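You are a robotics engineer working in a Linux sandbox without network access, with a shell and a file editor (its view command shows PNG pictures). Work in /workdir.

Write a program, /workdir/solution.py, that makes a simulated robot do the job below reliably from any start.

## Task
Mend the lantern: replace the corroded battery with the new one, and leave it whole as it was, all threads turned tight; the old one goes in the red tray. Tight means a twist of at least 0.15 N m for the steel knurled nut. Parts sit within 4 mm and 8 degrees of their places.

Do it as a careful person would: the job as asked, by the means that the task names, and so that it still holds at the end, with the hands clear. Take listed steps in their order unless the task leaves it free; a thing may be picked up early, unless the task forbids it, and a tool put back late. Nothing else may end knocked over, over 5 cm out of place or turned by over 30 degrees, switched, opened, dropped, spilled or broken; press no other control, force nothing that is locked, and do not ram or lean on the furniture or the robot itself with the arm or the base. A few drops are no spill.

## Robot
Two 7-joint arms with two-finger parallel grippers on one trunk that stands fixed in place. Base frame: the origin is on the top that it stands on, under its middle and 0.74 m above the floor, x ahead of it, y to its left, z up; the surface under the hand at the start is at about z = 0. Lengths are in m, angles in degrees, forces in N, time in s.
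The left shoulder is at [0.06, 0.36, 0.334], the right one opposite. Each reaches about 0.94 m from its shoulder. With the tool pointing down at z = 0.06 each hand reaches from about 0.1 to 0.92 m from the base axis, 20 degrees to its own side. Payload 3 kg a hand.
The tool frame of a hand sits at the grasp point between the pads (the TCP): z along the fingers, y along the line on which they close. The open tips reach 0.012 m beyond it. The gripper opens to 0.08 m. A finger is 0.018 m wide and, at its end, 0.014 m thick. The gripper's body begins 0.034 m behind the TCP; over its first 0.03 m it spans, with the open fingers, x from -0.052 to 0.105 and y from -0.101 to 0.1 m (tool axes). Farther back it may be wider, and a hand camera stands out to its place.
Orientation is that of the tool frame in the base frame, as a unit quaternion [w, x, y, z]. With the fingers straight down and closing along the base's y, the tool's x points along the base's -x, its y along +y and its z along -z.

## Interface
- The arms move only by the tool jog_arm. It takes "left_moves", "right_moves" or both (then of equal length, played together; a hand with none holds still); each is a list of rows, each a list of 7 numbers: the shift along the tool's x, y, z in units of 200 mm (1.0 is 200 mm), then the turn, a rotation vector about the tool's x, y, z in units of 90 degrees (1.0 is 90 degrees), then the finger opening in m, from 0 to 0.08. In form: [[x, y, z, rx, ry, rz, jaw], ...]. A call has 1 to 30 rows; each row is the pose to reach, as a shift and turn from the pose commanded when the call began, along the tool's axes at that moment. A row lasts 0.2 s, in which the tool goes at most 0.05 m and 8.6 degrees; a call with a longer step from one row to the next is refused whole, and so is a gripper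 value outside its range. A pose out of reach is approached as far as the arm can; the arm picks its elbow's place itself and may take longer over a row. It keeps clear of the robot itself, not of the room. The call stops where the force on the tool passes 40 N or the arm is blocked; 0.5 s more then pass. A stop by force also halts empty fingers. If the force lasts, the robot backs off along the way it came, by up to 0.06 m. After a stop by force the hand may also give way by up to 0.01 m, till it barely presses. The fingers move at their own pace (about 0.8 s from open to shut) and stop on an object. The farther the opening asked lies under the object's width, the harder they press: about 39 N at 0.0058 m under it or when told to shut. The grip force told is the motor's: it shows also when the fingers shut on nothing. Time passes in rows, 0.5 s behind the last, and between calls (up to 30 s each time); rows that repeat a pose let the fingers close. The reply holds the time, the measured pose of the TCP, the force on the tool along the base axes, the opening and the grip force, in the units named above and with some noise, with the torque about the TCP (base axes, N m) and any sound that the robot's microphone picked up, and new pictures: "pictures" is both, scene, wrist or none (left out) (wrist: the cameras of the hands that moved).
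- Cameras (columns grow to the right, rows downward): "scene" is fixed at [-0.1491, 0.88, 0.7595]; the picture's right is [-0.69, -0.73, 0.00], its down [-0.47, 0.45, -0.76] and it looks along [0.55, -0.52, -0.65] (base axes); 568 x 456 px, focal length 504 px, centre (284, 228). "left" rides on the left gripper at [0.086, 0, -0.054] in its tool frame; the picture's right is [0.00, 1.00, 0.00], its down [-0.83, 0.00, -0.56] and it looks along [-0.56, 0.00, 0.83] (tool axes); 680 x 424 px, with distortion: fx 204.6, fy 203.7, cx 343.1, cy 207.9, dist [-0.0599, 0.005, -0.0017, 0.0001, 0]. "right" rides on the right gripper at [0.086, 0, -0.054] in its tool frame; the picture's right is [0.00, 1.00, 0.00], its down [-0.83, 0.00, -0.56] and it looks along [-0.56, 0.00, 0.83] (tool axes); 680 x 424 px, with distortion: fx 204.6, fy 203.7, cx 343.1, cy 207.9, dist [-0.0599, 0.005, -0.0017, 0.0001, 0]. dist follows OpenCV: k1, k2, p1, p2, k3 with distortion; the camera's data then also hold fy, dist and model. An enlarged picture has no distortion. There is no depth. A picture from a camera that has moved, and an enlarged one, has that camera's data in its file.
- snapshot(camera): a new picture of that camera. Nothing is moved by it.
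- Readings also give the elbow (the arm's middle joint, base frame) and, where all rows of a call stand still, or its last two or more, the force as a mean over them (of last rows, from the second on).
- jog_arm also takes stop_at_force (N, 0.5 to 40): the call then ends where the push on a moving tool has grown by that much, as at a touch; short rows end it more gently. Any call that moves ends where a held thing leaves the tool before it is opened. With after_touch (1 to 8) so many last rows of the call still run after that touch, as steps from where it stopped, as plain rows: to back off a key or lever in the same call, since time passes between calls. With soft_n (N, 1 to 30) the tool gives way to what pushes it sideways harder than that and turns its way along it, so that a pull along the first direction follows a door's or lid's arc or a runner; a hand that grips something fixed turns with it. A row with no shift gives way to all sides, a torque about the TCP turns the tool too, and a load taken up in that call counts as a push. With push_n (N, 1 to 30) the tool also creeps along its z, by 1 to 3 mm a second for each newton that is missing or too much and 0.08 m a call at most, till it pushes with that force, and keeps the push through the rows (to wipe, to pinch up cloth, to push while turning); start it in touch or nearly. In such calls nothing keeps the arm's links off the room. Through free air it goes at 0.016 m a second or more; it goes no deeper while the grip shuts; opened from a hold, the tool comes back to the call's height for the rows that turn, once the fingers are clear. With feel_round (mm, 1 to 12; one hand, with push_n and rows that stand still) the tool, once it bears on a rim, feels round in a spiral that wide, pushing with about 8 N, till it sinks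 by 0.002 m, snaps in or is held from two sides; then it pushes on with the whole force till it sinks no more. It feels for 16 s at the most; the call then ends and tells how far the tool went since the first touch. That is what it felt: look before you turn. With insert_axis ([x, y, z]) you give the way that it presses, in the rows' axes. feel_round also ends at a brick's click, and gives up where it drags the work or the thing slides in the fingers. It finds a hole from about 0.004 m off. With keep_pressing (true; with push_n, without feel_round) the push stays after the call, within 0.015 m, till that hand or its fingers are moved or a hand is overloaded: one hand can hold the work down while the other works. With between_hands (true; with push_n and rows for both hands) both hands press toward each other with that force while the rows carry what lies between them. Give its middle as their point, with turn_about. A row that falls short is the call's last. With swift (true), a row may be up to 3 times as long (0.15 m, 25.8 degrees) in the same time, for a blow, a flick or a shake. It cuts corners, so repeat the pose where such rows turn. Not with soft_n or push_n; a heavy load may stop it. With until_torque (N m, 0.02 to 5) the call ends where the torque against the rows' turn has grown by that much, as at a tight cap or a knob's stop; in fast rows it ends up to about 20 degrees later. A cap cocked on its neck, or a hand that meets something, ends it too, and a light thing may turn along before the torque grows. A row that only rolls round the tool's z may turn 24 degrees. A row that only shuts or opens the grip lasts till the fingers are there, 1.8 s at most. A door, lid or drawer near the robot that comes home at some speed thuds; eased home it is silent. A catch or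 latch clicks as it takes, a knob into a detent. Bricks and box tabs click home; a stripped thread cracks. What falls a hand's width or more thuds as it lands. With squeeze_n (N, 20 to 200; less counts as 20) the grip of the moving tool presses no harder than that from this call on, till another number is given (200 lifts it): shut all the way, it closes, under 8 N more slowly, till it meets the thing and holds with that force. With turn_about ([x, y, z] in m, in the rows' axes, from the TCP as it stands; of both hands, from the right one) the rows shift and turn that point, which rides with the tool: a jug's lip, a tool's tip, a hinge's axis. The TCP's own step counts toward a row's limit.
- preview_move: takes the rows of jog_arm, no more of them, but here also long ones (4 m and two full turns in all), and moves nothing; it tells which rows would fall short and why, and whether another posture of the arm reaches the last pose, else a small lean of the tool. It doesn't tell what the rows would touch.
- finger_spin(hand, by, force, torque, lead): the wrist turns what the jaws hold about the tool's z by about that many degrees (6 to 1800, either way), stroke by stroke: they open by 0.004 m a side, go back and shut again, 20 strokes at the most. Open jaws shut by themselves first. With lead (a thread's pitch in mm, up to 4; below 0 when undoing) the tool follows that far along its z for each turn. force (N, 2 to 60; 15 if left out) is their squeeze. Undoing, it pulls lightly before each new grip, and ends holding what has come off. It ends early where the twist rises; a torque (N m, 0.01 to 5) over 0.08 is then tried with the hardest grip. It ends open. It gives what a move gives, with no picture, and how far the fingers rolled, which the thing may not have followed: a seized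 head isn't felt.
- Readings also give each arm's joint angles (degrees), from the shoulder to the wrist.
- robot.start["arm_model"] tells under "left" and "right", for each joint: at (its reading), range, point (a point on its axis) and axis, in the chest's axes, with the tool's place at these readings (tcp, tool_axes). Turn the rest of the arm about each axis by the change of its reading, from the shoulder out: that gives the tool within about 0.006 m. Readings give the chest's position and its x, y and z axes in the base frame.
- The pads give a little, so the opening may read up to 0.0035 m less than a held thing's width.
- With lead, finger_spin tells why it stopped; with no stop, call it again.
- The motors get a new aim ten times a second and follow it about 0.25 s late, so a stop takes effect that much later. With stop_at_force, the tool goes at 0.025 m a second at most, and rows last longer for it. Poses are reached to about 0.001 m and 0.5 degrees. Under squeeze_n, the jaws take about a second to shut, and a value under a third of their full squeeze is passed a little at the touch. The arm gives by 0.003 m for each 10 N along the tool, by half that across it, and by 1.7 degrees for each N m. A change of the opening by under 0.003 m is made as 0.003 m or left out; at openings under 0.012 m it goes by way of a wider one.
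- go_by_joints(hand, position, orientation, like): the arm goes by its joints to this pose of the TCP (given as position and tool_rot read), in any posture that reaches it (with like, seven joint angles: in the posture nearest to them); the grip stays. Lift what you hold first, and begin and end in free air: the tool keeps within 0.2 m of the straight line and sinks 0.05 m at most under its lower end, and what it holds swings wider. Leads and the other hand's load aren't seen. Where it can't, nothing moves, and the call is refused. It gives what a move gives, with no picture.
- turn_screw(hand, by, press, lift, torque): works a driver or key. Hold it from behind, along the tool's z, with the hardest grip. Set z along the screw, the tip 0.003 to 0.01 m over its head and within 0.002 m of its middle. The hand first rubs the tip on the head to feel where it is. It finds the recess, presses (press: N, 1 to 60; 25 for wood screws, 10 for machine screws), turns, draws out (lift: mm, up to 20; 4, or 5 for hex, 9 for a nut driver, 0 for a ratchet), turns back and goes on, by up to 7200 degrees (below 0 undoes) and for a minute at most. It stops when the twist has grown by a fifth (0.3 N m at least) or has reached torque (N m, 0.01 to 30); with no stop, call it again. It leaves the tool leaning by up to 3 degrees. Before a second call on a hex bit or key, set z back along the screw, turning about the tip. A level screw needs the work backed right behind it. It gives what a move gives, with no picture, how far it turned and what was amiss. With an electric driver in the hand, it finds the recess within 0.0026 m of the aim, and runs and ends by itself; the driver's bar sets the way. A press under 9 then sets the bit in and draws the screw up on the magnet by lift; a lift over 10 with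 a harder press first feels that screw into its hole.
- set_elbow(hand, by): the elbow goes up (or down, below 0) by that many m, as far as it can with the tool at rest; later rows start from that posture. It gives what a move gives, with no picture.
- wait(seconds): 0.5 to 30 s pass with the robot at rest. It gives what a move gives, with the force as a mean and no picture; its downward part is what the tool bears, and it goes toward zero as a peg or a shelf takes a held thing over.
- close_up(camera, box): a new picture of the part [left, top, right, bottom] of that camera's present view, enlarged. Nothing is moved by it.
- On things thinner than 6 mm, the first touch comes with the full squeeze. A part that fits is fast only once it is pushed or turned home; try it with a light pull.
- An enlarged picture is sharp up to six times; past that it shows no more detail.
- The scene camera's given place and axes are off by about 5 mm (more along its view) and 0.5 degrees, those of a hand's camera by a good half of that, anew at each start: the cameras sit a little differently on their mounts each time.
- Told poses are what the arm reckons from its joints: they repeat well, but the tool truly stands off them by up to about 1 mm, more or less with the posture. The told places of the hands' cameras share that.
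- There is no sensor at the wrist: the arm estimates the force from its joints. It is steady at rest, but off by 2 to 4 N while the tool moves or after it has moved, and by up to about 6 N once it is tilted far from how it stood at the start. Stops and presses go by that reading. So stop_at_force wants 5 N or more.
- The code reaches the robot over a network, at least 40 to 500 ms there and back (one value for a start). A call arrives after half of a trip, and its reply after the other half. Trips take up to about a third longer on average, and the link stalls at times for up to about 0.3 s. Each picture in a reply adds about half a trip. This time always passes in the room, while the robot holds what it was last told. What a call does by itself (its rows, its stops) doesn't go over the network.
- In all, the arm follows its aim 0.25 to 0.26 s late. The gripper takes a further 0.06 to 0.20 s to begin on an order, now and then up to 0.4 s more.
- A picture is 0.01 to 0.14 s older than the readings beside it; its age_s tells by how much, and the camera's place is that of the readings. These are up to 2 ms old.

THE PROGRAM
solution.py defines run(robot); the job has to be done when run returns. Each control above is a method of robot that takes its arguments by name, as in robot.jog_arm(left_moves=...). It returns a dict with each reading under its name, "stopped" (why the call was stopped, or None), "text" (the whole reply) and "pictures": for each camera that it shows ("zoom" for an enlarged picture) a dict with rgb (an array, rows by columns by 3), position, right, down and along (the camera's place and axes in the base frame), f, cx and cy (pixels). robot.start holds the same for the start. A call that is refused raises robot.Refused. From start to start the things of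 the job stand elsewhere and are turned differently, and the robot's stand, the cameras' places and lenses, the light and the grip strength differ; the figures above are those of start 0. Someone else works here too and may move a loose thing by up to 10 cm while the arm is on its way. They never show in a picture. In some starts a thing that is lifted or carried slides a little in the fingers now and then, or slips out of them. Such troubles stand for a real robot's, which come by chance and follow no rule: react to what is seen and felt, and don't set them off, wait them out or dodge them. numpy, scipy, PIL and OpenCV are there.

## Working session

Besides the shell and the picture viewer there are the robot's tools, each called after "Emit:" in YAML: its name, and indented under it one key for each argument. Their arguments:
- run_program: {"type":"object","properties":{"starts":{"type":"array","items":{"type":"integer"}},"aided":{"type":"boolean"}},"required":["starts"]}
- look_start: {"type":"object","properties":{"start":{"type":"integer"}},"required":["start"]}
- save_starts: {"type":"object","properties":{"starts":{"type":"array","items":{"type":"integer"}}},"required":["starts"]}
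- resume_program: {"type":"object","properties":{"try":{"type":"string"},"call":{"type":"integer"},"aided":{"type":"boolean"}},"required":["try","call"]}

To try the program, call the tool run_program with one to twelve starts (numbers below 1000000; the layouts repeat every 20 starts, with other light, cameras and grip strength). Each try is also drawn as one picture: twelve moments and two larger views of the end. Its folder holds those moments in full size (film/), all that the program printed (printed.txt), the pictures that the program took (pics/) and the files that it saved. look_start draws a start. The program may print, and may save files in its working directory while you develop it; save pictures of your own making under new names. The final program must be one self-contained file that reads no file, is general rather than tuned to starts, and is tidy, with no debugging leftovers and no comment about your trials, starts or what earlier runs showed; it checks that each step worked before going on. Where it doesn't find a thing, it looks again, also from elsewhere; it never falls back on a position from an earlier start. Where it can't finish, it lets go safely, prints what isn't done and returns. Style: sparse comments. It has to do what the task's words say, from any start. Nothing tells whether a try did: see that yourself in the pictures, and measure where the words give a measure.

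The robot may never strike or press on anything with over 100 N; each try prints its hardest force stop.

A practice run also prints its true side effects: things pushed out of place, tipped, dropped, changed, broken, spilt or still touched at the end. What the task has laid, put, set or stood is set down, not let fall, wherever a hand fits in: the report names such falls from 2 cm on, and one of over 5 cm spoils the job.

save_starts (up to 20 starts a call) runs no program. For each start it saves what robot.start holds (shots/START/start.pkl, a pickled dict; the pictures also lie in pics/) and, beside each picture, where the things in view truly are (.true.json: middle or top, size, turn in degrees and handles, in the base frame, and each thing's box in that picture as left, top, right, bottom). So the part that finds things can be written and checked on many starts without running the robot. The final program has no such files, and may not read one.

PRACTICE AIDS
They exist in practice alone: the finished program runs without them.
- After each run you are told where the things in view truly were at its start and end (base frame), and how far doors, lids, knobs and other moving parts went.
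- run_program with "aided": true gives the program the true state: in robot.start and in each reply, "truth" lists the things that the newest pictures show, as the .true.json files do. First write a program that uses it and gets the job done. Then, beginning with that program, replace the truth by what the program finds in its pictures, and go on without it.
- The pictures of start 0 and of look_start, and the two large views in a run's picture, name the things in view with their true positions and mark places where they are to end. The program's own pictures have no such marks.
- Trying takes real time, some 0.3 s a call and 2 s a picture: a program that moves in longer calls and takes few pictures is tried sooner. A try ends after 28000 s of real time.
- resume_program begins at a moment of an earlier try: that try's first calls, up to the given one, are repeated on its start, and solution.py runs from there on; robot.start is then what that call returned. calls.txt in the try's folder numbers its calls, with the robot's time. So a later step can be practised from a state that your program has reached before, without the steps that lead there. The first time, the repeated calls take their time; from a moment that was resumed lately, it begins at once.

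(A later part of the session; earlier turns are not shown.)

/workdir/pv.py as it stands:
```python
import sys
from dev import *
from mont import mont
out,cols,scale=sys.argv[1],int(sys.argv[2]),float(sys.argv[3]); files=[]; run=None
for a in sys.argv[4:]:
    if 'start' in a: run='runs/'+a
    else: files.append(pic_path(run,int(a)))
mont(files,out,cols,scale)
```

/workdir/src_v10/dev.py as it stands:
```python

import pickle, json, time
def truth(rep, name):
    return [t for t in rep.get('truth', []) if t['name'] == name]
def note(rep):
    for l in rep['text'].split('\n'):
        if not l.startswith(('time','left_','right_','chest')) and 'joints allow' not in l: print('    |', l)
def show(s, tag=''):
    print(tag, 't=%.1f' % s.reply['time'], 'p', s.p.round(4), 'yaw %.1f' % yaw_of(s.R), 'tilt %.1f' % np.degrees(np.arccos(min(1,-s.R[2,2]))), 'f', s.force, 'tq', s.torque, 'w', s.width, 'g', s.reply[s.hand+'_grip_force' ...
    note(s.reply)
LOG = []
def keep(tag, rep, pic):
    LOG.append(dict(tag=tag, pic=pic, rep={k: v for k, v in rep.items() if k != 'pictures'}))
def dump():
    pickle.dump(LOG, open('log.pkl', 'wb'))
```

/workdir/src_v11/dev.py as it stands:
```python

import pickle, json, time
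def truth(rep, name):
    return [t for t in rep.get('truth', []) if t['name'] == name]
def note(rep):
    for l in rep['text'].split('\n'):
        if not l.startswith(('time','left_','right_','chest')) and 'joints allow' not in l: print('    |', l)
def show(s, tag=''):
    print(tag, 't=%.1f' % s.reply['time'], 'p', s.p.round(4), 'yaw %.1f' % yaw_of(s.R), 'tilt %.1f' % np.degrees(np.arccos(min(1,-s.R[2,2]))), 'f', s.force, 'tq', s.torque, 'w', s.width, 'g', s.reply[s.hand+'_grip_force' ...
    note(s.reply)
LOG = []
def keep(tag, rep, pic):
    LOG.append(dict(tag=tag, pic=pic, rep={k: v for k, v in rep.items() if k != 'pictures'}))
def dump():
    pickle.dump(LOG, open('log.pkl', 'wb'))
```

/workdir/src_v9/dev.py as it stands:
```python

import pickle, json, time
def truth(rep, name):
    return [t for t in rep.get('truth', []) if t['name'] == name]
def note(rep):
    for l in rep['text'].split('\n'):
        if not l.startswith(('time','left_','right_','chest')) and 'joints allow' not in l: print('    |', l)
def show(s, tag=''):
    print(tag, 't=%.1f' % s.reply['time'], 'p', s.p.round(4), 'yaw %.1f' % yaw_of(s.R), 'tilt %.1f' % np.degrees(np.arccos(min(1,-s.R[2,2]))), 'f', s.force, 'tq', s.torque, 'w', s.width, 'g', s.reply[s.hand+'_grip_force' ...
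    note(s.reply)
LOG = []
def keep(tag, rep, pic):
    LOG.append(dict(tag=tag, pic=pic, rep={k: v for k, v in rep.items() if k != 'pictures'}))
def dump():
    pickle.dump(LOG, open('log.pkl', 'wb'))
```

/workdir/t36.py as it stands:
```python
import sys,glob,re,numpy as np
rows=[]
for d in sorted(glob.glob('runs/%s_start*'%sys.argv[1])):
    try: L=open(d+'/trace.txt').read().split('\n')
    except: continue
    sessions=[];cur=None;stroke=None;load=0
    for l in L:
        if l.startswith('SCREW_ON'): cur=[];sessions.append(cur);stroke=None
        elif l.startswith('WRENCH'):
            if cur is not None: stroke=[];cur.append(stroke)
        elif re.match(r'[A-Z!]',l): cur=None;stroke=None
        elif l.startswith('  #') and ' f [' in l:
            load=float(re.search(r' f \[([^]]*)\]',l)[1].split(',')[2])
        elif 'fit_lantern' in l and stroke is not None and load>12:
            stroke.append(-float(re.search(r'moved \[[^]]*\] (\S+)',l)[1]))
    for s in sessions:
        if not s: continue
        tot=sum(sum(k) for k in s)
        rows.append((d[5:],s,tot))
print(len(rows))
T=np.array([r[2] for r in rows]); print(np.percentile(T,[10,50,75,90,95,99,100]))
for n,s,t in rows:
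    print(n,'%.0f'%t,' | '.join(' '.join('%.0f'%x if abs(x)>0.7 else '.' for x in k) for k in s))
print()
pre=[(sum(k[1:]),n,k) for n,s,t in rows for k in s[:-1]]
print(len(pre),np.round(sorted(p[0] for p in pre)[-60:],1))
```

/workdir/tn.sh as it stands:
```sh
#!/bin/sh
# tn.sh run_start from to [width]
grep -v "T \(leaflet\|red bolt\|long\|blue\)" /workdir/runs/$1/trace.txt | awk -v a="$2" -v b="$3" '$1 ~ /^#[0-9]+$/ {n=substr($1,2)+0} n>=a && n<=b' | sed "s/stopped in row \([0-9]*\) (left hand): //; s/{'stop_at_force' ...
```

Emit:
resume_program:
  try: "047_start281"
  call: 467

```text
start 281: the program ran to its end; ended at 1730 s after 311 calls; force stops 0; side effects: none; picture: runs/050_start281/film.png
truly, at the start (base frame, m): orange lantern middle [0.231, 0.401, 0.074], turned -83.0 degrees; new battery middle [0.337, 0.326, 0.053], turned -90.0 degrees; lantern hood middle [0.254, 0.403, 0.101], turned -83.0 degrees; lantern handle middle [0.254, 0.403, 0.147], turned -83.0 degrees; steel knurled nut middle [0.248, 0.446, 0.138], turned -83.0 degrees; steel knurled nut middle [0.259, 0.361, 0.138], turned -83.0 degrees; scrap tray top [0.235, 0.641, 0.004], turned -67.0 degrees; leaflet middle [0.582, -0.12, 0.133], turned -90.0 degrees; leaflet middle [0.607, 0.409, 0.133], turned -94.0 degrees; long valve cover middle [0.398, 0.03, 0.007], turned -90.0 degrees; red bolt carton middle [0.408, 0.284, 0.01], turned -98.0 degrees; refilled battery middle [0.298, -0.12, 0.058], turned -90.0 degrees; rubber valve cap middle [0.283, 0.048, 0.006], turned -90.0 degrees; rubber valve cap middle [0.283, 0.094, 0.006], turned -90.0 degrees; rubber valve cap middle [0.283, 0.002, 0.006], turned -90.0 degrees
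truly, at the end (base frame, m): orange lantern middle [0.23, 0.401, 0.074], turned -83.0 degrees; new battery middle [0.254, 0.404, 0.058], turned -83.0 degrees; contact bridge middle [0.253, 0.403, 0.111], turned -83.0 degrees; lantern hood middle [0.254, 0.403, 0.101], turned -83.0 degrees; lantern handle middle [0.253, 0.403, 0.147], turned -83.0 degrees; steel knurled nut middle [0.248, 0.446, 0.138], turned 118.0 degrees; steel knurled nut middle [0.259, 0.361, 0.138], turned 24.0 degrees; corroded battery middle [0.234, 0.639, 0.057], turned -58.0 degrees; scrap tray top [0.235, 0.641, 0.004], turned -67.0 degrees; red bolt carton middle [0.408, 0.284, 0.01], turned -98.0 degrees; plate pack middle [0.371, -0.416, 0.06], turned -90.0 degrees; plate pack middle [0.371, -0.478, 0.06], turned -90.0 degrees; plate pack middle [0.265, -0.416, 0.06], turned -90.0 degrees; plate pack middle [0.265, -0.478, 0.06], turned -90.0 degrees; red tray middle [0.235, 0.641, 0.015], turned -67.0 degrees; leaflet middle [0.607, 0.409, 0.133], turned -94.0 degrees
truly, parts that move: flat brown box right front ear turns from 90 (shut) to 0 (open) degrees: 0 at the start, 0 to 0 on the way, 0 at the end; flat brown box right side turns from 90 (shut) to 0 (open) degrees: -0.1 at the start, -0.1 to -0.1 on the way, -0.1 at the end; flat brown box front wall turns from 90 (shut) to 0 (open) degrees: 0 at the start, 0 to 0 on the way, 0 at the end; flat brown box wall top turns from 90 (shut) to 0 (open) degrees: -0 at the start, -0 to -0 on the way, -0 at the end; flat brown box right back ear turns from 90 (shut) to 0 (open) degrees: 0 at the start, 0 to 0 on the way, 0 at the end; flat brown box inner wall turns from 90 (shut) to 0 (open) degrees: -0 at the start, -0 to -0 on the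 way, -0 at the end; flat brown box left front ear turns from 90 (shut) to 0 (open) degrees: 0 at the start, 0 to 0 on the way, 0 at the end; flat brown box left side turns from 90 (shut) to 0 (open) degrees: -0 at the start, -0 to -0 on the way, -0 at the end
!! #7 the hand met something at the contact bridge
t=1730 calls=311
```

```bash
cd /workdir && rm -rf src_v12 && cp -r src src_v12 && ./build.sh trace.py
```

```text
1834 solution.py
```

Emit:
run_program:
  starts: [300,301,302,303,304,305,306,307,308,309,310,311]

```text
start 300: the program ran to its end; ended at 990 s after 454 calls; force stops 0; side effects: none; picture: runs/051_start300/film.png
truly, at the start (base frame, m): orange lantern middle [0.285, 0.407, 0.074], turned -96.0 degrees; new battery middle [0.262, 0.219, 0.053], turned -92.0 degrees; lantern hood middle [0.308, 0.405, 0.101], turned -96.0 degrees; lantern handle middle [0.308, 0.405, 0.147], turned -96.0 degrees; steel knurled nut middle [0.313, 0.447, 0.138], turned -96.0 degrees; steel knurled nut middle [0.304, 0.362, 0.138], turned -96.0 degrees; scrap tray top [0.312, 0.608, 0.004], turned -81.0 degrees; leaflet middle [0.546, 0.417, 0.133], turned -90.0 degrees; red bolt carton middle [0.408, 0.284, 0.01], turned -98.0 degrees; leaflet middle [0.582, -0.12, 0.133], turned -90.0 degrees; red tray middle [0.312, 0.608, 0.015], turned -81.0 degrees; long valve cover middle [0.398, 0.03, 0.007], turned -90.0 degrees; refilled battery middle [0.298, -0.12, 0.058], turned -90.0 degrees; rubber valve cap middle [0.283, 0.048, 0.006], turned -90.0 degrees; rubber valve cap middle [0.283, 0.002, 0.006], turned -90.0 degrees; rubber valve cap middle [0.283, 0.094, 0.006], turned -90.0 degrees
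truly, at the end (base frame, m): orange lantern middle [0.285, 0.408, 0.074], turned -96.0 degrees; new battery middle [0.308, 0.406, 0.058], turned -96.0 degrees; lantern hood middle [0.308, 0.406, 0.101], turned -96.0 degrees; lantern handle middle [0.307, 0.405, 0.147], turned -96.0 degrees; steel knurled nut middle [0.312, 0.449, 0.138], turned 104.0 degrees; steel knurled nut middle [0.304, 0.363, 0.138], turned 77.0 degrees; corroded battery middle [0.313, 0.609, 0.057], turned -75.0 degrees; leaflet middle [0.546, 0.417, 0.133], turned -90.0 degrees; red bolt carton middle [0.408, 0.284, 0.01], turned -98.0 degrees; plate pack middle [0.371, -0.416, 0.06], turned -90.0 degrees; plate pack middle [0.371, -0.478, 0.06], turned -90.0 degrees; red tray middle [0.312, 0.608, 0.015], turned -81.0 degrees; plate pack middle [0.265, -0.416, 0.06], turned -90.0 degrees; plate pack middle [0.265, -0.478, 0.06], turned -90.0 degrees; drying board middle [0.318, -0.478, 0.01], turned -90.0 degrees; rubber valve cap middle [0.283, 0.094, 0.006], turned -90.0 degrees
truly, parts that move: flat brown box right front ear turns from 90 (shut) to 0 (open) degrees: -0 at the start, -0 to -0 on the way, -0 at the end; flat brown box inner wall turns from 90 (shut) to 0 (open) degrees: 0 at the start, 0 to 0 on the way, 0 at the end; flat brown box wall top turns from 90 (shut) to 0 (open) degrees: -0 at the start, -0 to -0 on the way, -0 at the end; flat brown box left front ear turns from 90 (shut) to 0 (open) degrees: -0 at the start, -0 to -0 on the way, -0 at the end; flat brown box front wall turns from 90 (shut) to 0 (open) degrees: -0 at the start, -0 to -0 on the way, -0 at the end; flat brown box right side turns from 90 (shut) to 0 (open) degrees: -0 at the start, -0 to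 -0 on the way, -0 at the end
t=990 calls=454

start 301: the program ran to its end; ended at 1091 s after 475 calls; force stops 0; side effects: none; picture: runs/051_start301/film.png
truly, at the start (base frame, m): orange lantern middle [0.231, 0.401, 0.074], turned -83.0 degrees; new battery middle [0.337, 0.326, 0.053], turned -90.0 degrees; lantern hood middle [0.254, 0.403, 0.101], turned -83.0 degrees; lantern handle middle [0.254, 0.403, 0.147], turned -83.0 degrees; steel knurled nut middle [0.248, 0.446, 0.138], turned -83.0 degrees; steel knurled nut middle [0.259, 0.361, 0.138], turned -83.0 degrees; scrap tray top [0.235, 0.641, 0.004], turned -67.0 degrees; leaflet middle [0.607, 0.409, 0.133], turned -94.0 degrees; leaflet middle [0.582, -0.12, 0.133], turned -90.0 degrees; red bolt carton middle [0.408, 0.284, 0.01], turned -98.0 degrees; long valve cover middle [0.398, 0.03, 0.007], turned -90.0 degrees; red tray middle [0.235, 0.641, 0.015], turned -67.0 degrees; refilled battery middle [0.298, -0.12, 0.058], turned -90.0 degrees; rubber valve cap middle [0.283, 0.048, 0.006], turned -90.0 degrees; rubber valve cap middle [0.283, 0.094, 0.006], turned -90.0 degrees; rubber valve cap middle [0.283, 0.002, 0.006], turned -90.0 degrees
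truly, at the end (base frame, m): orange lantern middle [0.232, 0.401, 0.074], turned -83.0 degrees; new battery middle [0.256, 0.403, 0.058], turned -84.0 degrees; contact bridge middle [0.255, 0.404, 0.111], turned -84.0 degrees; lantern hood middle [0.255, 0.404, 0.101], turned -84.0 degrees; lantern handle middle [0.254, 0.403, 0.147], turned -83.0 degrees; steel knurled nut middle [0.25, 0.446, 0.138], turned -139.0 degrees; steel knurled nut middle [0.26, 0.361, 0.138], turned 141.0 degrees; corroded battery middle [0.234, 0.639, 0.057], turned -75.0 degrees; red bolt carton middle [0.408, 0.284, 0.01], turned -98.0 degrees; plate pack middle [0.371, -0.416, 0.06], turned -90.0 degrees; plate pack middle [0.371, -0.478, 0.06], turned -90.0 degrees; plate pack middle [0.265, -0.416, 0.06], turned -90.0 degrees; plate pack middle [0.265, -0.478, 0.06], turned -90.0 degrees; leaflet middle [0.607, 0.409, 0.133], turned -94.0 degrees; red tray middle [0.235, 0.641, 0.015], turned -67.0 degrees; drying board middle [0.318, -0.478, 0.01], turned -90.0 degrees
truly, parts that move: flat brown box inner wall turns from 90 (shut) to 0 (open) degrees: 0 at the start, 0 to 0 on the way, 0 at the end; flat brown box right front ear turns from 90 (shut) to 0 (open) degrees: -0 at the start, -0 to -0 on the way, -0 at the end; flat brown box wall top turns from 90 (shut) to 0 (open) degrees: -0 at the start, -0 to -0 on the way, -0 at the end; flat brown box front wall turns from 90 (shut) to 0 (open) degrees: -0 at the start, -0 to -0 on the way, -0 at the end; flat brown box right side turns from 90 (shut) to 0 (open) degrees: -0 at the start, -0 to -0 on the way, -0 at the end
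t=1091 calls=475

start 302: the program ran to its end; ended at 1145 s after 511 calls; force stops 0; side effects: none; picture: runs/051_start302/film.png
truly, at the start (base frame, m): orange lantern middle [0.247, 0.388, 0.074], turned -49.0 degrees; new battery middle [0.257, 0.217, 0.053], turned -125.0 degrees; lantern hood middle [0.265, 0.403, 0.101], turned -49.0 degrees; lantern handle middle [0.265, 0.403, 0.147], turned -49.0 degrees; steel knurled nut middle [0.236, 0.436, 0.138], turned -49.0 degrees; steel knurled nut middle [0.293, 0.371, 0.138], turned -49.0 degrees; scrap tray top [0.225, 0.575, 0.004], turned -121.0 degrees; leaflet middle [0.582, -0.12, 0.133], turned -90.0 degrees; long valve cover middle [0.398, 0.03, 0.007], turned -90.0 degrees; refilled battery middle [0.298, -0.12, 0.058], turned -90.0 degrees; red tray middle [0.225, 0.575, 0.015], turned -121.0 degrees; leaflet middle [0.581, 0.401, 0.133], turned -100.0 degrees; rubber valve cap middle [0.283, 0.002, 0.006], turned -90.0 degrees; rubber valve cap middle [0.283, 0.048, 0.006], turned -90.0 degrees; rubber valve cap middle [0.283, 0.094, 0.006], turned -90.0 degrees; red bolt carton middle [0.408, 0.284, 0.01], turned -98.0 degrees
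truly, at the end (base frame, m): orange lantern middle [0.247, 0.39, 0.074], turned -49.0 degrees; new battery middle [0.264, 0.405, 0.058], turned -50.0 degrees; contact bridge middle [0.264, 0.405, 0.111], turned -50.0 degrees; lantern hood middle [0.265, 0.405, 0.101], turned -49.0 degrees; lantern handle middle [0.264, 0.404, 0.147], turned -49.0 degrees; steel knurled nut middle [0.236, 0.438, 0.138], turned 154.0 degrees; steel knurled nut middle [0.293, 0.373, 0.138], turned 85.0 degrees; corroded battery middle [0.237, 0.588, 0.057], turned -60.0 degrees; red tray middle [0.225, 0.575, 0.015], turned -121.0 degrees; red bolt carton middle [0.408, 0.284, 0.01], turned -98.0 degrees; plate pack middle [0.371, -0.416, 0.06], turned -90.0 degrees; plate pack middle [0.371, -0.478, 0.06], turned -90.0 degrees; leaflet middle [0.581, 0.401, 0.133], turned -100.0 degrees; plate pack middle [0.265, -0.416, 0.06], turned -90.0 degrees; plate pack middle [0.265, -0.478, 0.06], turned -90.0 degrees; drying board middle [0.318, -0.478, 0.01], turned -90.0 degrees
truly, parts that move: flat brown box inner wall turns from 90 (shut) to 0 (open) degrees: 0 at the start, 0 to 0 on the way, 0 at the end; flat brown box right front ear turns from 90 (shut) to 0 (open) degrees: -0 at the start, -0 to -0 on the way, -0 at the end; flat brown box wall top turns from 90 (shut) to 0 (open) degrees: -0 at the start, -0 to -0 on the way, -0 at the end; flat brown box front wall turns from 90 (shut) to 0 (open) degrees: -0 at the start, -0 to -0 on the way, -0 at the end
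!! #223 stopped in row 4 (left hand): the held thing left the tool; 
t=1145 calls=511

start 303: the program ran to its end; ended at 1286 s after 524 calls; force stops 0; side effects: none; picture: runs/051_start303/film.png
truly, at the start (base frame, m): orange lantern middle [0.268, 0.379, 0.074], turned -82.0 degrees; new battery middle [0.321, 0.265, 0.053], turned -101.0 degrees; lantern hood middle [0.29, 0.383, 0.101], turned -82.0 degrees; lantern handle middle [0.29, 0.382, 0.147], turned -82.0 degrees; steel knurled nut middle [0.284, 0.425, 0.138], turned -82.0 degrees; steel knurled nut middle [0.297, 0.34, 0.138], turned -82.0 degrees; scrap tray top [0.209, 0.582, 0.004], turned -97.0 degrees; leaflet middle [0.582, -0.12, 0.133], turned -90.0 degrees; leaflet middle [0.55, 0.368, 0.133], turned -92.0 degrees; long valve cover middle [0.398, 0.03, 0.007], turned -90.0 degrees; red tray middle [0.209, 0.582, 0.015], turned -97.0 degrees; red bolt carton middle [0.408, 0.284, 0.01], turned -98.0 degrees; rubber valve cap middle [0.283, 0.094, 0.006], turned -90.0 degrees; rubber valve cap middle [0.283, 0.048, 0.006], turned -90.0 degrees; rubber valve cap middle [0.283, 0.002, 0.006], turned -90.0 degrees; refilled battery middle [0.298, -0.12, 0.058], turned -90.0 degrees
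truly, at the end (base frame, m): orange lantern middle [0.267, 0.38, 0.074], turned -82.0 degrees; new battery middle [0.291, 0.384, 0.058], turned -82.0 degrees; lantern hood middle [0.291, 0.384, 0.101], turned -82.0 degrees; lantern handle middle [0.29, 0.383, 0.147], turned -82.0 degrees; steel knurled nut middle [0.284, 0.426, 0.138], turned 95.0 degrees; steel knurled nut middle [0.296, 0.341, 0.138], turned 71.0 degrees; corroded battery middle [0.224, 0.596, 0.057], turned -77.0 degrees; scrap tray top [0.209, 0.582, 0.004], turned -97.0 degrees; leaflet middle [0.55, 0.368, 0.133], turned -92.0 degrees; red bolt carton middle [0.408, 0.284, 0.01], turned -98.0 degrees; plate pack middle [0.371, -0.416, 0.06], turned -90.0 degrees; plate pack middle [0.371, -0.478, 0.06], turned -90.0 degrees; plate pack middle [0.265, -0.416, 0.06], turned -90.0 degrees; plate pack middle [0.265, -0.478, 0.06], turned -90.0 degrees; red tray middle [0.209, 0.582, 0.015], turned -97.0 degrees; drying board middle [0.318, -0.478, 0.01], turned -90.0 degrees
truly, parts that move: flat brown box inner wall turns from 90 (shut) to 0 (open) degrees: 0 at the start, 0 to 0 on the way, 0 at the end; flat brown box right front ear turns from 90 (shut) to 0 (open) degrees: -0 at the start, -0 to -0 on the way, -0 at the end; flat brown box wall top turns from 90 (shut) to 0 (open) degrees: -0 at the start, -0 to -0 on the way, -0 at the end; flat brown box front wall turns from 90 (shut) to 0 (open) degrees: -0 at the start, -0 to -0 on the way, -0 at the end; flat brown box right side turns from 90 (shut) to 0 (open) degrees: -0 at the start, -0 to -0 on the way, -0 at the end; flat brown box right back ear turns from 90 (shut) to 0 (open) degrees: 0 at the start, 0 to 0 on the way,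 0 at the end
!! #273 the hood is not where it was
t=1286 calls=524

start 304: the program ran to its end; ended at 1121 s after 508 calls; force stops 0; side effects: none; picture: runs/051_start304/film.png
truly, at the start (base frame, m): orange lantern middle [0.289, 0.418, 0.074], turned -99.0 degrees; new battery middle [0.325, 0.298, 0.053], turned -60.0 degrees; lantern hood middle [0.311, 0.415, 0.101], turned -99.0 degrees; lantern handle middle [0.311, 0.415, 0.147], turned -99.0 degrees; steel knurled nut middle [0.318, 0.457, 0.138], turned -99.0 degrees; steel knurled nut middle [0.305, 0.372, 0.138], turned -99.0 degrees; scrap tray top [0.338, 0.589, 0.004], turned -122.0 degrees; leaflet middle [0.582, -0.12, 0.133], turned -90.0 degrees; long valve cover middle [0.398, 0.03, 0.007], turned -90.0 degrees; leaflet middle [0.613, 0.321, 0.133], turned -89.0 degrees; red tray middle [0.338, 0.589, 0.015], turned -122.0 degrees
truly, at the end (base frame, m): orange lantern middle [0.29, 0.42, 0.074], turned -98.0 degrees; new battery middle [0.312, 0.416, 0.058], turned -98.0 degrees; lantern hood middle [0.312, 0.416, 0.101], turned -99.0 degrees; lantern handle middle [0.312, 0.416, 0.147], turned -98.0 degrees; steel knurled nut middle [0.318, 0.459, 0.138], turned 105.0 degrees; steel knurled nut middle [0.307, 0.374, 0.138], turned -31.0 degrees; corroded battery middle [0.339, 0.588, 0.057], turned -90.0 degrees; scrap tray top [0.338, 0.589, 0.004], turned -122.0 degrees; red bolt carton middle [0.408, 0.284, 0.01], turned -98.0 degrees; red tray middle [0.338, 0.589, 0.015], turned -122.0 degrees; plate pack middle [0.371, -0.416, 0.06], turned -90.0 degrees; leaflet middle [0.613, 0.321, 0.133], turned -89.0 degrees; plate pack middle [0.371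, -0.478, 0.06], turned -90.0 degrees; plate pack middle [0.265, -0.416, 0.06], turned -90.0 degrees; plate pack middle [0.265, -0.478, 0.06], turned -90.0 degrees; drying board middle [0.318, -0.478, 0.01], turned -90.0 degrees
truly, parts that move: flat brown box inner wall turns from 90 (shut) to 0 (open) degrees: 0 at the start, 0 to 0 on the way, 0 at the end; flat brown box right front ear turns from 90 (shut) to 0 (open) degrees: -0 at the start, -0 to -0 on the way, -0 at the end; flat brown box wall top turns from 90 (shut) to 0 (open) degrees: -0 at the start, -0 to -0 on the way, -0 at the end; flat brown box left front ear turns from 90 (shut) to 0 (open) degrees: -0 at the start, -0 to -0 on the way, -0 at the end; flat brown box front wall turns from 90 (shut) to 0 (open) degrees: -0 at the start, -0 to -0 on the way, -0 at the end; flat brown box left side turns from 90 (shut) to 0 (open) degrees: -0 at the start, -0 to -0 on the way, -0 at the end
!! #257 the contact bridge is not where it was
t=1121 calls=508

start 305: the program ran to its end; ended at 1305 s after 589 calls; force stops 0; side effects: none; picture: runs/051_start305/film.png
truly, at the start (base frame, m): orange lantern middle [0.239, 0.361, 0.074], turned -105.0 degrees; new battery middle [0.211, 0.244, 0.053], turned -85.0 degrees; lantern hood middle [0.261, 0.354, 0.101], turned -105.0 degrees; lantern handle middle [0.261, 0.354, 0.147], turned -105.0 degrees; steel knurled nut middle [0.273, 0.396, 0.138], turned -105.0 degrees; steel knurled nut middle [0.25, 0.313, 0.138], turned -105.0 degrees; scrap tray top [0.202, 0.636, 0.004], turned -86.0 degrees; leaflet middle [0.582, -0.12, 0.133], turned -90.0 degrees; leaflet middle [0.576, 0.425, 0.133], turned -81.0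 degrees; red tray middle [0.202, 0.636, 0.015], turned -86.0 degrees; long valve cover middle [0.398, 0.03, 0.007], turned -90.0 degrees; blue gauge carton middle [0.368, 0.82, 0.01], turned -86.0 degrees; flat brown box right front ear middle [0.288, 0.821, 0.002], turned to -0.0 degrees (shut 90.0, open 0.0); flat brown box inner wall middle [0.183, 0.77, 0.002], turned to 0.0 degrees (shut 90.0, open 0.0); red bolt carton middle [0.408, 0.284, 0.01], turned -98.0 degrees; flat brown box wall top middle [0.183, 0.796, 0.002], turned to -0.0 degrees (shut 90.0, open 0.0)
truly, at the end (base frame, m): orange lantern middle [0.24, 0.361, 0.074], turned -105.0 degrees; new battery middle [0.261, 0.354, 0.058], turned -105.0 degrees; lantern hood middle [0.261, 0.354, 0.101], turned -106.0 degrees; lantern handle middle [0.261, 0.354, 0.147], turned -106.0 degrees; steel knurled nut middle [0.273, 0.396, 0.138], turned 112.0 degrees; steel knurled nut middle [0.251, 0.313, 0.138], turned -163.0 degrees; corroded battery middle [0.199, 0.645, 0.057], turned -76.0 degrees; scrap tray top [0.193, 0.639, 0.004], turned -90.0 degrees; red bolt carton middle [0.408, 0.284, 0.01], turned -98.0 degrees; plate pack middle [0.371, -0.416, 0.06], turned -90.0 degrees; plate pack middle [0.371, -0.478, 0.06], turned -90.0 degrees; leaflet middle [0.576, 0.425, 0.133], turned -81.0 degrees; plate pack middle [0.265, -0.416, 0.06], turned -90.0 degrees; plate pack middle [0.265, -0.478, 0.06], turned -90.0 degrees; rubber valve cap middle [0.283, 0.094, 0.006], turned -90.0 degrees; rubber valve cap middle [0.233, 0.094, 0.006], turned -90.0 degrees
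truly, parts that move: flat brown box right front ear turns from 90 (shut) to 0 (open) degrees: -0 at the start, -0 to -0 on the way, -0 at the end; flat brown box inner wall turns from 90 (shut) to 0 (open) degrees: 0 at the start, 0 to 0 on the way, 0 at the end; flat brown box wall top turns from 90 (shut) to 0 (open) degrees: -0 at the start, -0 to -0 on the way, -0 at the end; flat brown box front wall turns from 90 (shut) to 0 (open) degrees: -0 at the start, -0 to -0 on the way, -0 at the end; flat brown box right side turns from 90 (shut) to 0 (open) degrees: -0 at the start, -0 to -0 on the way, -0 at the end; flat brown box left front ear turns from 90 (shut) to 0 (open) degrees: -0 at the start, -0 to -0 on the way, -0 at the end; flat brown box left side turns from 90 (shut) to 0 (open) degrees: -0 at the start, -0 to -0 on the way, -0 at the end
!! #244 stopped in row 5 (left hand): the held thing left the tool; 
!! #303 the contact bridge is not where it was
!! #382 stopped in row 3 (left hand): the held thing left the tool; 
t=1304 calls=589

start 306: the program ran to its end; ended at 1070 s after 470 calls; force stops 0; side effects: none; picture: runs/051_start306/film.png
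truly, at the start (base frame, m): orange lantern middle [0.271, 0.425, 0.074], turned -78.0 degrees; new battery middle [0.308, 0.284, 0.053], turned -105.0 degrees; lantern hood middle [0.294, 0.43, 0.101], turned -78.0 degrees; lantern handle middle [0.294, 0.43, 0.147], turned -78.0 degrees; steel knurled nut middle [0.284, 0.472, 0.138], turned -78.0 degrees; steel knurled nut middle [0.303, 0.388, 0.138], turned -78.0 degrees; scrap tray top [0.227, 0.601, 0.004], turned -122.0 degrees; leaflet middle [0.582, -0.12, 0.133], turned -90.0 degrees; long valve cover middle [0.398, 0.03, 0.007], turned -90.0 degrees; leaflet middle [0.584, 0.364, 0.133], turned -80.0 degrees; red bolt carton middle [0.408, 0.284, 0.01], turned -98.0 degrees; rubber valve cap middle [0.283, 0.048, 0.006], turned -90.0 degrees; rubber valve cap middle [0.283, 0.094, 0.006], turned -90.0 degrees; refilled battery middle [0.298, -0.12, 0.058], turned -90.0 degrees; rubber valve cap middle [0.283, 0.002, 0.006], turned -90.0 degrees; red tray middle [0.227, 0.601, 0.015], turned -122.0 degrees
truly, at the end (base frame, m): orange lantern middle [0.273, 0.427, 0.074], turned -78.0 degrees; new battery middle [0.296, 0.432, 0.058], turned -78.0 degrees; contact bridge middle [0.295, 0.432, 0.111], turned -78.0 degrees; lantern hood middle [0.296, 0.432, 0.101], turned -78.0 degrees; lantern handle middle [0.296, 0.432, 0.147], turned -78.0 degrees; steel knurled nut middle [0.287, 0.474, 0.138], turned 122.0 degrees; steel knurled nut middle [0.305, 0.39, 0.138], turned 133.0 degrees; corroded battery middle [0.238, 0.615, 0.057], turned -76.0 degrees; scrap tray top [0.227, 0.601, 0.004], turned -122.0 degrees; leaflet middle [0.584, 0.364, 0.133], turned -80.0 degrees; red bolt carton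 middle [0.408, 0.284, 0.01], turned -98.0 degrees; plate pack middle [0.371, -0.416, 0.06], turned -90.0 degrees; red tray middle [0.227, 0.601, 0.015], turned -122.0 degrees; plate pack middle [0.371, -0.478, 0.06], turned -90.0 degrees; plate pack middle [0.265, -0.416, 0.06], turned -90.0 degrees; plate pack middle [0.265, -0.478, 0.06], turned -90.0 degrees
truly, parts that move: flat brown box inner wall turns from 90 (shut) to 0 (open) degrees: 0 at the start, 0 to 0 on the way, 0 at the end; flat brown box right front ear turns from 90 (shut) to 0 (open) degrees: -0 at the start, -0 to -0 on the way, -0 at the end; flat brown box wall top turns from 90 (shut) to 0 (open) degrees: -0 at the start, -0 to -0 on the way, -0 at the end; flat brown box front wall turns from 90 (shut) to 0 (open) degrees: -0 at the start, -0 to -0 on the way, -0 at the end; flat brown box right side turns from 90 (shut) to 0 (open) degrees: -0 at the start, -0 to -0 on the way, -0 at the end
t=1070 calls=470

start 307: the program ran to its end; ended at 1038 s after 478 calls; force stops 0; side effects: none; picture: runs/051_start307/film.png
truly, at the start (base frame, m): orange lantern middle [0.265, 0.409, 0.074], turned -105.0 degrees; new battery middle [0.215, 0.207, 0.053], turned -133.0 degrees; lantern hood middle [0.287, 0.403, 0.101], turned -105.0 degrees; lantern handle middle [0.287, 0.403, 0.147], turned -105.0 degrees; steel knurled nut middle [0.298, 0.445, 0.138], turned -105.0 degrees; steel knurled nut middle [0.277, 0.362, 0.138], turned -105.0 degrees; scrap tray top [0.333, 0.61, 0.004], turned -111.0 degrees; leaflet middle [0.604, 0.444, 0.133], turned -83.0 degrees; leaflet middle [0.582, -0.12, 0.133], turned -90.0 degrees; red tray middle [0.333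, 0.61, 0.015], turned -111.0 degrees; long valve cover middle [0.398, 0.03, 0.007], turned -90.0 degrees; red bolt carton middle [0.408, 0.284, 0.01], turned -98.0 degrees; rubber valve cap middle [0.283, 0.094, 0.006], turned -90.0 degrees; rubber valve cap middle [0.283, 0.048, 0.006], turned -90.0 degrees; rubber valve cap middle [0.283, 0.002, 0.006], turned -90.0 degrees
truly, at the end (base frame, m): orange lantern middle [0.267, 0.411, 0.074], turned -105.0 degrees; new battery middle [0.29, 0.405, 0.058], turned -105.0 degrees; lantern hood middle [0.289, 0.405, 0.101], turned -105.0 degrees; lantern handle middle [0.288, 0.405, 0.147], turned -105.0 degrees; steel knurled nut middle [0.3, 0.447, 0.138], turned 92.0 degrees; steel knurled nut middle [0.278, 0.363, 0.138], turned 126.0 degrees; corroded battery middle [0.335, 0.605, 0.057], turned -90.0 degrees; red bolt carton middle [0.408, 0.284, 0.01], turned -98.0 degrees; plate pack middle [0.371, -0.416, 0.06], turned -90.0 degrees; plate pack middle [0.371, -0.478, 0.06], turned -90.0 degrees; leaflet middle [0.604, 0.444, 0.133], turned -83.0 degrees; plate pack middle [0.265, -0.416, 0.06], turned -90.0 degrees; red tray middle [0.333, 0.61, 0.015], turned -111.0 degrees; plate pack middle [0.265, -0.478, 0.06], turned -90.0 degrees; drying board middle [0.318, -0.478, 0.01], turned -90.0 degrees; rubber valve cap middle [0.283, 0.094, 0.006], turned -90.0 degrees
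truly, parts that move: flat brown box inner wall turns from 90 (shut) to 0 (open) degrees: 0 at the start, 0 to 0 on the way, 0 at the end; flat brown box right front ear turns from 90 (shut) to 0 (open) degrees: -0 at the start, -0 to -0 on the way, -0 at the end; flat brown box wall top turns from 90 (shut) to 0 (open) degrees: -0 at the start, -0 to -0 on the way, -0 at the end; flat brown box front wall turns from 90 (shut) to 0 (open) degrees: -0 at the start, -0 to -0 on the way, -0 at the end
t=1038 calls=478

start 308: the program ran to its end; ended at 1188 s after 558 calls; force stops 0; side effects: none; picture: runs/051_start308/film.png
truly, at the start (base frame, m): orange lantern middle [0.296, 0.421, 0.074], turned -79.0 degrees; new battery middle [0.202, 0.277, 0.053], turned -124.0 degrees; lantern hood middle [0.319, 0.426, 0.101], turned -79.0 degrees; lantern handle middle [0.319, 0.426, 0.147], turned -79.0 degrees; steel knurled nut middle [0.311, 0.468, 0.138], turned -79.0 degrees; steel knurled nut middle [0.327, 0.383, 0.138], turned -79.0 degrees; scrap tray top [0.207, 0.607, 0.004], turned -90.0 degrees; leaflet middle [0.582, -0.12, 0.133], turned -90.0 degrees; leaflet middle [0.608, 0.339, 0.133], turned -84.0 degrees; long valve cover middle [0.398, 0.03, 0.007], turned -90.0 degrees; red bolt carton middle [0.408, 0.284, 0.01], turned -98.0 degrees; rubber valve cap middle [0.283, 0.094, 0.006], turned -90.0 degrees; rubber valve cap middle [0.283, 0.048, 0.006], turned -90.0 degrees; red tray middle [0.207, 0.607, 0.015], turned -90.0 degrees
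truly, at the end (base frame, m): orange lantern middle [0.298, 0.422, 0.074], turned -79.0 degrees; new battery middle [0.321, 0.427, 0.058], turned -79.0 degrees; contact bridge middle [0.32, 0.427, 0.111], turned -79.0 degrees; lantern hood middle [0.32, 0.427, 0.101], turned -79.0 degrees; lantern handle middle [0.32, 0.426, 0.147], turned -79.0 degrees; steel knurled nut middle [0.312, 0.468, 0.138], turned 130.0 degrees; steel knurled nut middle [0.329, 0.384, 0.138], turned -45.0 degrees; corroded battery middle [0.229, 0.626, 0.057], turned -75.0 degrees; red bolt carton middle [0.408, 0.284, 0.01], turned -98.0 degrees; leaflet middle [0.608, 0.339, 0.133], turned -84.0 degrees; plate pack middle [0.371, -0.416, 0.06], turned -90.0 degrees; plate pack middle [0.371, -0.478, 0.06], turned -90.0 degrees; plate pack middle [0.265, -0.416, 0.06], turned -90.0 degrees; plate pack middle [0.265, -0.478, 0.06], turned -90.0 degrees; red tray middle [0.207, 0.607, 0.015], turned -90.0 degrees; drying board middle [0.318, -0.478, 0.01], turned -90.0 degrees
truly, parts that move: flat brown box inner wall turns from 90 (shut) to 0 (open) degrees: 0 at the start, 0 to 0 on the way, 0 at the end; flat brown box right front ear turns from 90 (shut) to 0 (open) degrees: -0 at the start, -0 to -0 on the way, -0 at the end; flat brown box wall top turns from 90 (shut) to 0 (open) degrees: -0 at the start, -0 to -0 on the way, -0 at the end; flat brown box front wall turns from 90 (shut) to 0 (open) degrees: -0 at the start, -0 to -0 on the way, -0 at the end; flat brown box right side turns from 90 (shut) to 0 (open) degrees: -0 at the start, -0 to -0 on the way, -0 at the end; flat brown box right back ear turns from 90 (shut) to 0 (open) degrees: 0 at the start, 0 to 0 on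 the way, 0 at the end
!! #208 stopped in row 5 (left hand): the held thing left the tool; 
!! #257 stopped in row 6 (left hand): the held thing left the tool; 
!! #318 the hand met something at the hood
!! #324 the hood is not where it was
t=1188 calls=558

start 309: the program ran to its end; ended at 1001 s after 495 calls; force stops 0; side effects: none; picture: runs/051_start309/film.png
truly, at the start (base frame, m): orange lantern middle [0.265, 0.378, 0.074], turned -107.0 degrees; new battery middle [0.175, 0.246, 0.053], turned -67.0 degrees; lantern hood middle [0.287, 0.371, 0.101], turned -107.0 degrees; lantern handle middle [0.287, 0.371, 0.147], turned -107.0 degrees; steel knurled nut middle [0.3, 0.412, 0.138], turned -107.0 degrees; steel knurled nut middle [0.275, 0.33, 0.138], turned -107.0 degrees; scrap tray top [0.207, 0.583, 0.004], turned -84.0 degrees; leaflet middle [0.606, 0.428, 0.133], turned -93.0 degrees; red tray middle [0.207, 0.583, 0.015], turned -84.0 degrees; red bolt carton middle [0.408, 0.284, 0.01], turned -98.0 degrees; leaflet middle [0.582, -0.12, 0.133], turned -90.0 degrees; long valve cover middle [0.398, 0.03, 0.007], turned -90.0 degrees; rubber valve cap middle [0.283, 0.094, 0.006], turned -90.0 degrees; rubber valve cap middle [0.283, 0.048, 0.006], turned -90.0 degrees
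truly, at the end (base frame, m): orange lantern middle [0.265, 0.379, 0.074], turned -107.0 degrees; new battery middle [0.287, 0.372, 0.058], turned -108.0 degrees; contact bridge middle [0.287, 0.372, 0.111], turned -107.0 degrees; lantern hood middle [0.287, 0.372, 0.101], turned -107.0 degrees; lantern handle middle [0.287, 0.371, 0.147], turned -107.0 degrees; steel knurled nut middle [0.3, 0.413, 0.138], turned -46.0 degrees; steel knurled nut middle [0.275, 0.331, 0.138], turned -84.0 degrees; corroded battery middle [0.225, 0.602, 0.057], turned -77.0 degrees; scrap tray top [0.207, 0.583, 0.004], turned -84.0 degrees; red bolt carton middle [0.408, 0.284, 0.01], turned -98.0 degrees; plate pack middle [0.371, -0.416, 0.06], turned -90.0 degrees; plate pack middle [0.371, -0.478, 0.06], turned -90.0 degrees; leaflet middle [0.606, 0.428, 0.133], turned -93.0 degrees; plate pack middle [0.265, -0.416, 0.06], turned -90.0 degrees; plate pack middle [0.265, -0.478, 0.06], turned -90.0 degrees; red tray middle [0.207, 0.583, 0.015], turned -84.0 degrees
truly, parts that move: flat brown box inner wall turns from 90 (shut) to 0 (open) degrees: 0 at the start, 0 to 0 on the way, 0 at the end; flat brown box right front ear turns from 90 (shut) to 0 (open) degrees: -0 at the start, -0 to -0 on the way, -0 at the end; flat brown box wall top turns from 90 (shut) to 0 (open) degrees: -0 at the start, -0 to -0 on the way, -0 at the end; flat brown box front wall turns from 90 (shut) to 0 (open) degrees: -0 at the start, -0 to -0 on the way, -0 at the end; flat brown box right side turns from 90 (shut) to 0 (open) degrees: -0 at the start, -0 to -0 on the way, -0 at the end; flat brown box left front ear turns from 90 (shut) to 0 (open) degrees: -0 at the start, -0 to -0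 on the way, -0 at the end
!! #93 stopped in row 4 (left hand): the held thing left the tool; 
t=1001 calls=495

start 310: the program ran to its end; ended at 1018 s after 509 calls; force stops 0; side effects: none; picture: runs/051_start310/film.png
truly, at the start (base frame, m): orange lantern middle [0.261, 0.389, 0.074], turned -69.0 degrees; new battery middle [0.297, 0.268, 0.053], turned -93.0 degrees; lantern hood middle [0.282, 0.397, 0.101], turned -69.0 degrees; lantern handle middle [0.282, 0.397, 0.147], turned -69.0 degrees; steel knurled nut middle [0.267, 0.438, 0.138], turned -69.0 degrees; steel knurled nut middle [0.297, 0.357, 0.138], turned -69.0 degrees; scrap tray top [0.275, 0.571, 0.004], turned -110.0 degrees; leaflet middle [0.582, -0.12, 0.133], turned -90.0 degrees; leaflet middle [0.59, 0.384, 0.133], turned -83.0 degrees; long valve cover middle [0.398, 0.03, 0.007], turned -90.0 degrees; refilled battery middle [0.298, -0.12, 0.058], turned -90.0 degrees; red tray middle [0.275, 0.571, 0.015], turned -110.0 degrees; red bolt carton middle [0.408, 0.284, 0.01], turned -98.0 degrees
truly, at the end (base frame, m): orange lantern middle [0.261, 0.391, 0.074], turned -70.0 degrees; new battery middle [0.282, 0.399, 0.058], turned -70.0 degrees; contact bridge middle [0.282, 0.399, 0.111], turned -70.0 degrees; lantern hood middle [0.283, 0.399, 0.101], turned -70.0 degrees; lantern handle middle [0.282, 0.398, 0.147], turned -70.0 degrees; steel knurled nut middle [0.268, 0.439, 0.138], turned 160.0 degrees; steel knurled nut middle [0.298, 0.359, 0.138], turned 128.0 degrees; corroded battery middle [0.284, 0.587, 0.057], turned -75.0 degrees; scrap tray top [0.275, 0.571, 0.004], turned -110.0 degrees; red bolt carton middle [0.408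, 0.284, 0.01], turned -98.0 degrees; red tray middle [0.275, 0.571, 0.015], turned -110.0 degrees; leaflet middle [0.59, 0.384, 0.133], turned -83.0 degrees; plate pack middle [0.371, -0.416, 0.06], turned -90.0 degrees; plate pack middle [0.371, -0.478, 0.06], turned -90.0 degrees; plate pack middle [0.265, -0.416, 0.06], turned -90.0 degrees; plate pack middle [0.265, -0.478, 0.06], turned -90.0 degrees
truly, parts that move: flat brown box right front ear turns from 90 (shut) to 0 (open) degrees: -0 at the start, -0 to -0 on the way, -0 at the end; flat brown box inner wall turns from 90 (shut) to 0 (open) degrees: 0 at the start, 0 to 0 on the way, 0 at the end; flat brown box wall top turns from 90 (shut) to 0 (open) degrees: -0 at the start, -0 to -0 on the way, -0 at the end; flat brown box front wall turns from 90 (shut) to 0 (open) degrees: -0 at the start, -0 to -0 on the way, -0 at the end; flat brown box right side turns from 90 (shut) to 0 (open) degrees: -0 at the start, -0 to -0 on the way, -0 at the end; flat brown box left front ear turns from 90 (shut) to 0 (open) degrees: -0 at the start, -0 to -0 on the way, -0 at the end; flat brown box left side turns from 90 (shut) to 0 (open) degrees: -0 at the start, -0 to -0 on the way, -0 at the end
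t=1018 calls=509

start 311: the program ran to its end; ended at 1137 s after 477 calls; force stops 0; side effects: none; picture: runs/051_start311/film.png
truly, at the start (base frame, m): orange lantern middle [0.287, 0.368, 0.074], turned -81.0 degrees; new battery middle [0.252, 0.224, 0.053], turned -111.0 degrees; lantern hood middle [0.309, 0.372, 0.101], turned -81.0 degrees; lantern handle middle [0.309, 0.372, 0.147], turned -81.0 degrees; steel knurled nut middle [0.303, 0.415, 0.138], turned -81.0 degrees; steel knurled nut middle [0.316, 0.33, 0.138], turned -81.0 degrees; scrap tray top [0.324, 0.636, 0.004], turned -121.0 degrees; leaflet middle [0.582, -0.12, 0.133], turned -90.0 degrees; long valve cover middle [0.398, 0.03, 0.007], turned -90.0 degrees; leaflet middle [0.586, 0.407, 0.133], turned -96.0 degrees; red tray middle [0.324, 0.636, 0.015], turned -121.0 degrees
truly, at the end (base frame, m): orange lantern middle [0.286, 0.37, 0.074], turned -80.0 degrees; new battery middle [0.308, 0.374, 0.058], turned -81.0 degrees; lantern hood middle [0.308, 0.373, 0.101], turned -81.0 degrees; lantern handle middle [0.309, 0.373, 0.147], turned -81.0 degrees; steel knurled nut middle [0.301, 0.416, 0.138], turned 83.0 degrees; steel knurled nut middle [0.316, 0.331, 0.138], turned 71.0 degrees; corroded battery middle [0.322, 0.636, 0.057], turned -75.0 degrees; red bolt carton middle [0.408, 0.284, 0.01], turned -98.0 degrees; leaflet middle [0.586, 0.407, 0.133], turned -96.0 degrees; plate pack middle [0.371, -0.416, 0.06], turned -90.0 degrees; plate pack middle [0.371, -0.478, 0.06], turned -90.0 degrees; plate pack middle [0.265, -0.416, 0.06], turned -90.0 degrees; plate pack middle [0.265, -0.478, 0.06], turned -90.0 degrees; red tray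 middle [0.324, 0.636, 0.015], turned -121.0 degrees; drying board middle [0.318, -0.478, 0.01], turned -90.0 degrees; rubber valve cap middle [0.283, 0.094, 0.006], turned -90.0 degrees
truly, parts that move: flat brown box inner wall turns from 90 (shut) to 0 (open) degrees: 0 at the start, 0 to 0 on the way, 0 at the end; flat brown box right front ear turns from 90 (shut) to 0 (open) degrees: -0 at the start, -0 to -0 on the way, -0 at the end; flat brown box wall top turns from 90 (shut) to 0 (open) degrees: -0 at the start, -0 to -0 on the way, -0 at the end; flat brown box front wall turns from 90 (shut) to 0 (open) degrees: -0 at the start, -0 to -0 on the way, -0 at the end; flat brown box right side turns from 90 (shut) to 0 (open) degrees: -0 at the start, -0 to -0 on the way, -0 at the end
t=1137 calls=477
```

```bash
cd /workdir && python3 t36.py 051 | cut -c1-170 | head -30; ./tn.sh 051_start308 313 342 170 | grep -vE "^(RECOVER|FREE|PICK|SET_R)" | head -40; python3 pv.py v/a.png 2 0.7 051_start308 316 324
```

```text
24
[ 6.7   13.    15.425 18.52  19.55  20.932 21.3  ]
051_start300 6 . . . . . . . 5
051_start300 12 . . . . . . 2 . 9
051_start301 14 . . . . . . 1 1 4 | . . 7
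051_start301 8 . . . . . . . . . | 1 2 . 6
051_start302 15 . . . . . . . . . | . 4 3 . . . 8
051_start302 16 . . . . . . . . . | . 2 2 . 3 8
051_start303 13 . . . . . . . . . | . 3 . 3 8
051_start303 18 . . . . . . . . . | 1 2 . 4 2 8
051_start304 10 1 . . . . . . . . | . . 2 8
051_start304 7 . . . . . 1 . 5
051_start305 18 1 . . . . . . . 4 | . . 2 3 8
051_start305 13 . . . . . . . . 2 | 1 2 1 7
051_start306 6 . . . . . . . . . | . 6
051_start306 11 . . . . . . . 2 9
051_start307 11 . . . . . . . . . | . 3 . . 2 6
051_start307 19 . . . . 1 . . 3 3 | 2 3 6
051_start308 15 . . . . . . . . 1 | . 3 . 3 7
051_start308 12 . . . . . . . . . | 2 3 . . 6
051_start309 13 . . . . . . . . . | . 3 1 . 3 6
051_start309 14 . . . . . . . . . | 1 3 3 . 6
051_start310 20 . . . . . . . . . | . . . . 4 2 . . 3 | . 4 6
051_start310 21 . . . . . . . . 1 | 2 2 3 . . 4 9
051_start311 7 . . . . . . . . . | . 6
051_start311 15 . . . . . . . . . | 2 1 2 9

21 [-1.  -0.7 -0.6 -0.4 -0.2 -0.1 -0.1 -0.1  0.2  0.3  0.6  0.6  1.1  1.3
  1.3  1.5  2.   3.3  6.2  8.1  9.8]
  #313 close_up [144, 91, 497, 312]
    fit BODY fit_lantern [ 0.3679  0.4271 -0.    ] yaw -75.7 tilt 0.0 moved [-0.3  0.1  0. ] -0.1 share 0.91 
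    fit BRIDGE see [0.3683 0.4268 0.105 ] yaw -75.9 tilt 0.0 moved [ 0.4 -0.3  0. ] -0.2 share 0.95 
REFIT hood t706
    grip plain [ 0.  0. 40.] w 0.0580 lean 0 effort 0.00 0.1s
LIFT hood t706
  #314 t710 jog9  [0.3708, 0.6896, 0.1763] yaw -100.0 tilt 0.3 f [-1.0, -0.1, -0.7] w 0.0706 q [-46  -1  -1]  
  #315 t715 jog2 sf15 [0.3709, 0.6907, 0.0994] yaw -100.0 tilt 0.3 f [-1.6, -0.3, 0.2] w 0.0706 q [-50  11   3]  
  #316 close_up [198, 106, 501, 296]
    fit HOOD see [0.3709 0.6901 0.    ] yaw -100.2 tilt 0.0 moved [-0.1 -0.1  0. ] 0.0 share 1.00 
  #317 t716 jog1  [0.3706, 0.69, 0.0853] yaw -100.0 tilt 0.3 f [-1.7, -0.3, 0.4] w 0.0706 q [-50  13   3]  
  #318 t719 jog12 sf7 [0.3706, 0.6902, 0.0594] yaw -100.2 tilt 0.3 f [-1.3, 0.6, 1.4] w 0.0706 q [-49  18   2] STOP touch  
!! Trouble the hand met something at the hood
  #319 t720 jog1  [0.3706, 0.6903, 0.0594] yaw -100.3 tilt 0.3 f [-1.7, 0.4, 1.7] w 0.0706 q [-49  18   2]  
  #320 t721 jog2  [0.3705, 0.6903, 0.0593] yaw -100.3 tilt 0.3 f [-1.5, 0.6, 1.2] w 0.0785 q [-49  18   2]  
  #321 t723 jog5  [0.3704, 0.6899, 0.0992] yaw -100.3 tilt 0.3 f [-1.5, -0.6, -0.4] w 0.0785 q [-50  11   3]  
REFIT hood t723
    grip plain [ 0.  0. 40.] w 0.0580 lean 0 effort 1.00 0.1s
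LIFT hood t723
  #322 t724 jog2  [0.3707, 0.6904, 0.1001] yaw -100.3 tilt 0.3 f [-1.3, -0.2, -0.4] w 0.0694 q [-50  11   3]  
  #323 t725 jog1 sf15 [0.3708, 0.6905, 0.1] yaw -100.3 tilt 0.2 f [-1.2, -0.5, -0.5] w 0.0694 q [-50  11   3]  
  #324 close_up [198, 107, 500, 295]
    fit HOOD see [0.3608 0.6892 0.    ] yaw -97.1 tilt 0.0 moved [-10.2  -1.    0. ] 3.1 share 0.21 
!! Trouble the hood is not where it was
  #325 t726 jog1  [0.3708, 0.6905, 0.1] yaw -100.3 tilt 0.2 f [-1.3, -0.5, -0.6] w 0.0694 q [-50  11   3]  
  #326 t728 jog2  [0.3708, 0.6905, 0.0999] yaw -100.3 tilt 0.2 f [-1.3, -0.5, -0.6] w 0.0776 q [-50  11   3]  
  #327 t730 jog5  [0.3707, 0.6904, 0.1393] yaw -100.3 tilt 0.3 f [-1.4, 0.1, 1.0] w 0.0776 q [-50   5   3]  
FIND hood t730
  #328 t732 jog8  [0.4097, 0.7494, 0.3302] yaw -123.3 tilt 0.2 f [-1.3, -0.5, 1.1] w 0.0776 q [-46  -4  -2]  
  #329 close_up [132, 29, 542, 285]
  #330 t736 jog17  [0.3006, 0.6939, 0.3296] yaw -3.0 tilt 0.3 f [-0.8, 0.3, 1.1] w 0.0776 q [-63 -24   8]  
  #331 close_up [178, 67, 503, 270]
  #332 t740 jog16  [0.4019, 0.6271, 0.3301] yaw 116.6 tilt 0.2 f [-1.8, 0.0, 0.0] w 0.0776 q [-76 -24  36]  
  #333 close_up [156, 34, 554, 283]
    cands hood half 0.13 2.4s [0.73 0.91 r0 [320 695  23]] [0.49 0.61 r3 [320 695  24]] [0.19 0.30 r2 [321 696  29]] [0.17 0.27 r2 [321 696  29]]
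EXAMINE hood t740
  #334 t750 jog30  [0.3548, 0.7534, 0.3294] yaw -110.1 tilt 0.2 f [-0.9, -0.7, -0.1] w 0.0776 q [-54  -9   1]  
  #335 t751 jog1  [0.353, 0.7576, 0.3297] yaw -117.9 tilt 0.2 f [-0.8, -1.0, -0.5] w 0.0776 q [-54  -9   0]  
  #336 close_up [230, 103, 455, 243]
  #337 t755 jog17  [0.2501, 0.6927, 0.3305] yaw 2.3 tilt 0.3 f [-1.8, 0.2, 0.0] w 0.0776 q [-74 -30  13]  
```

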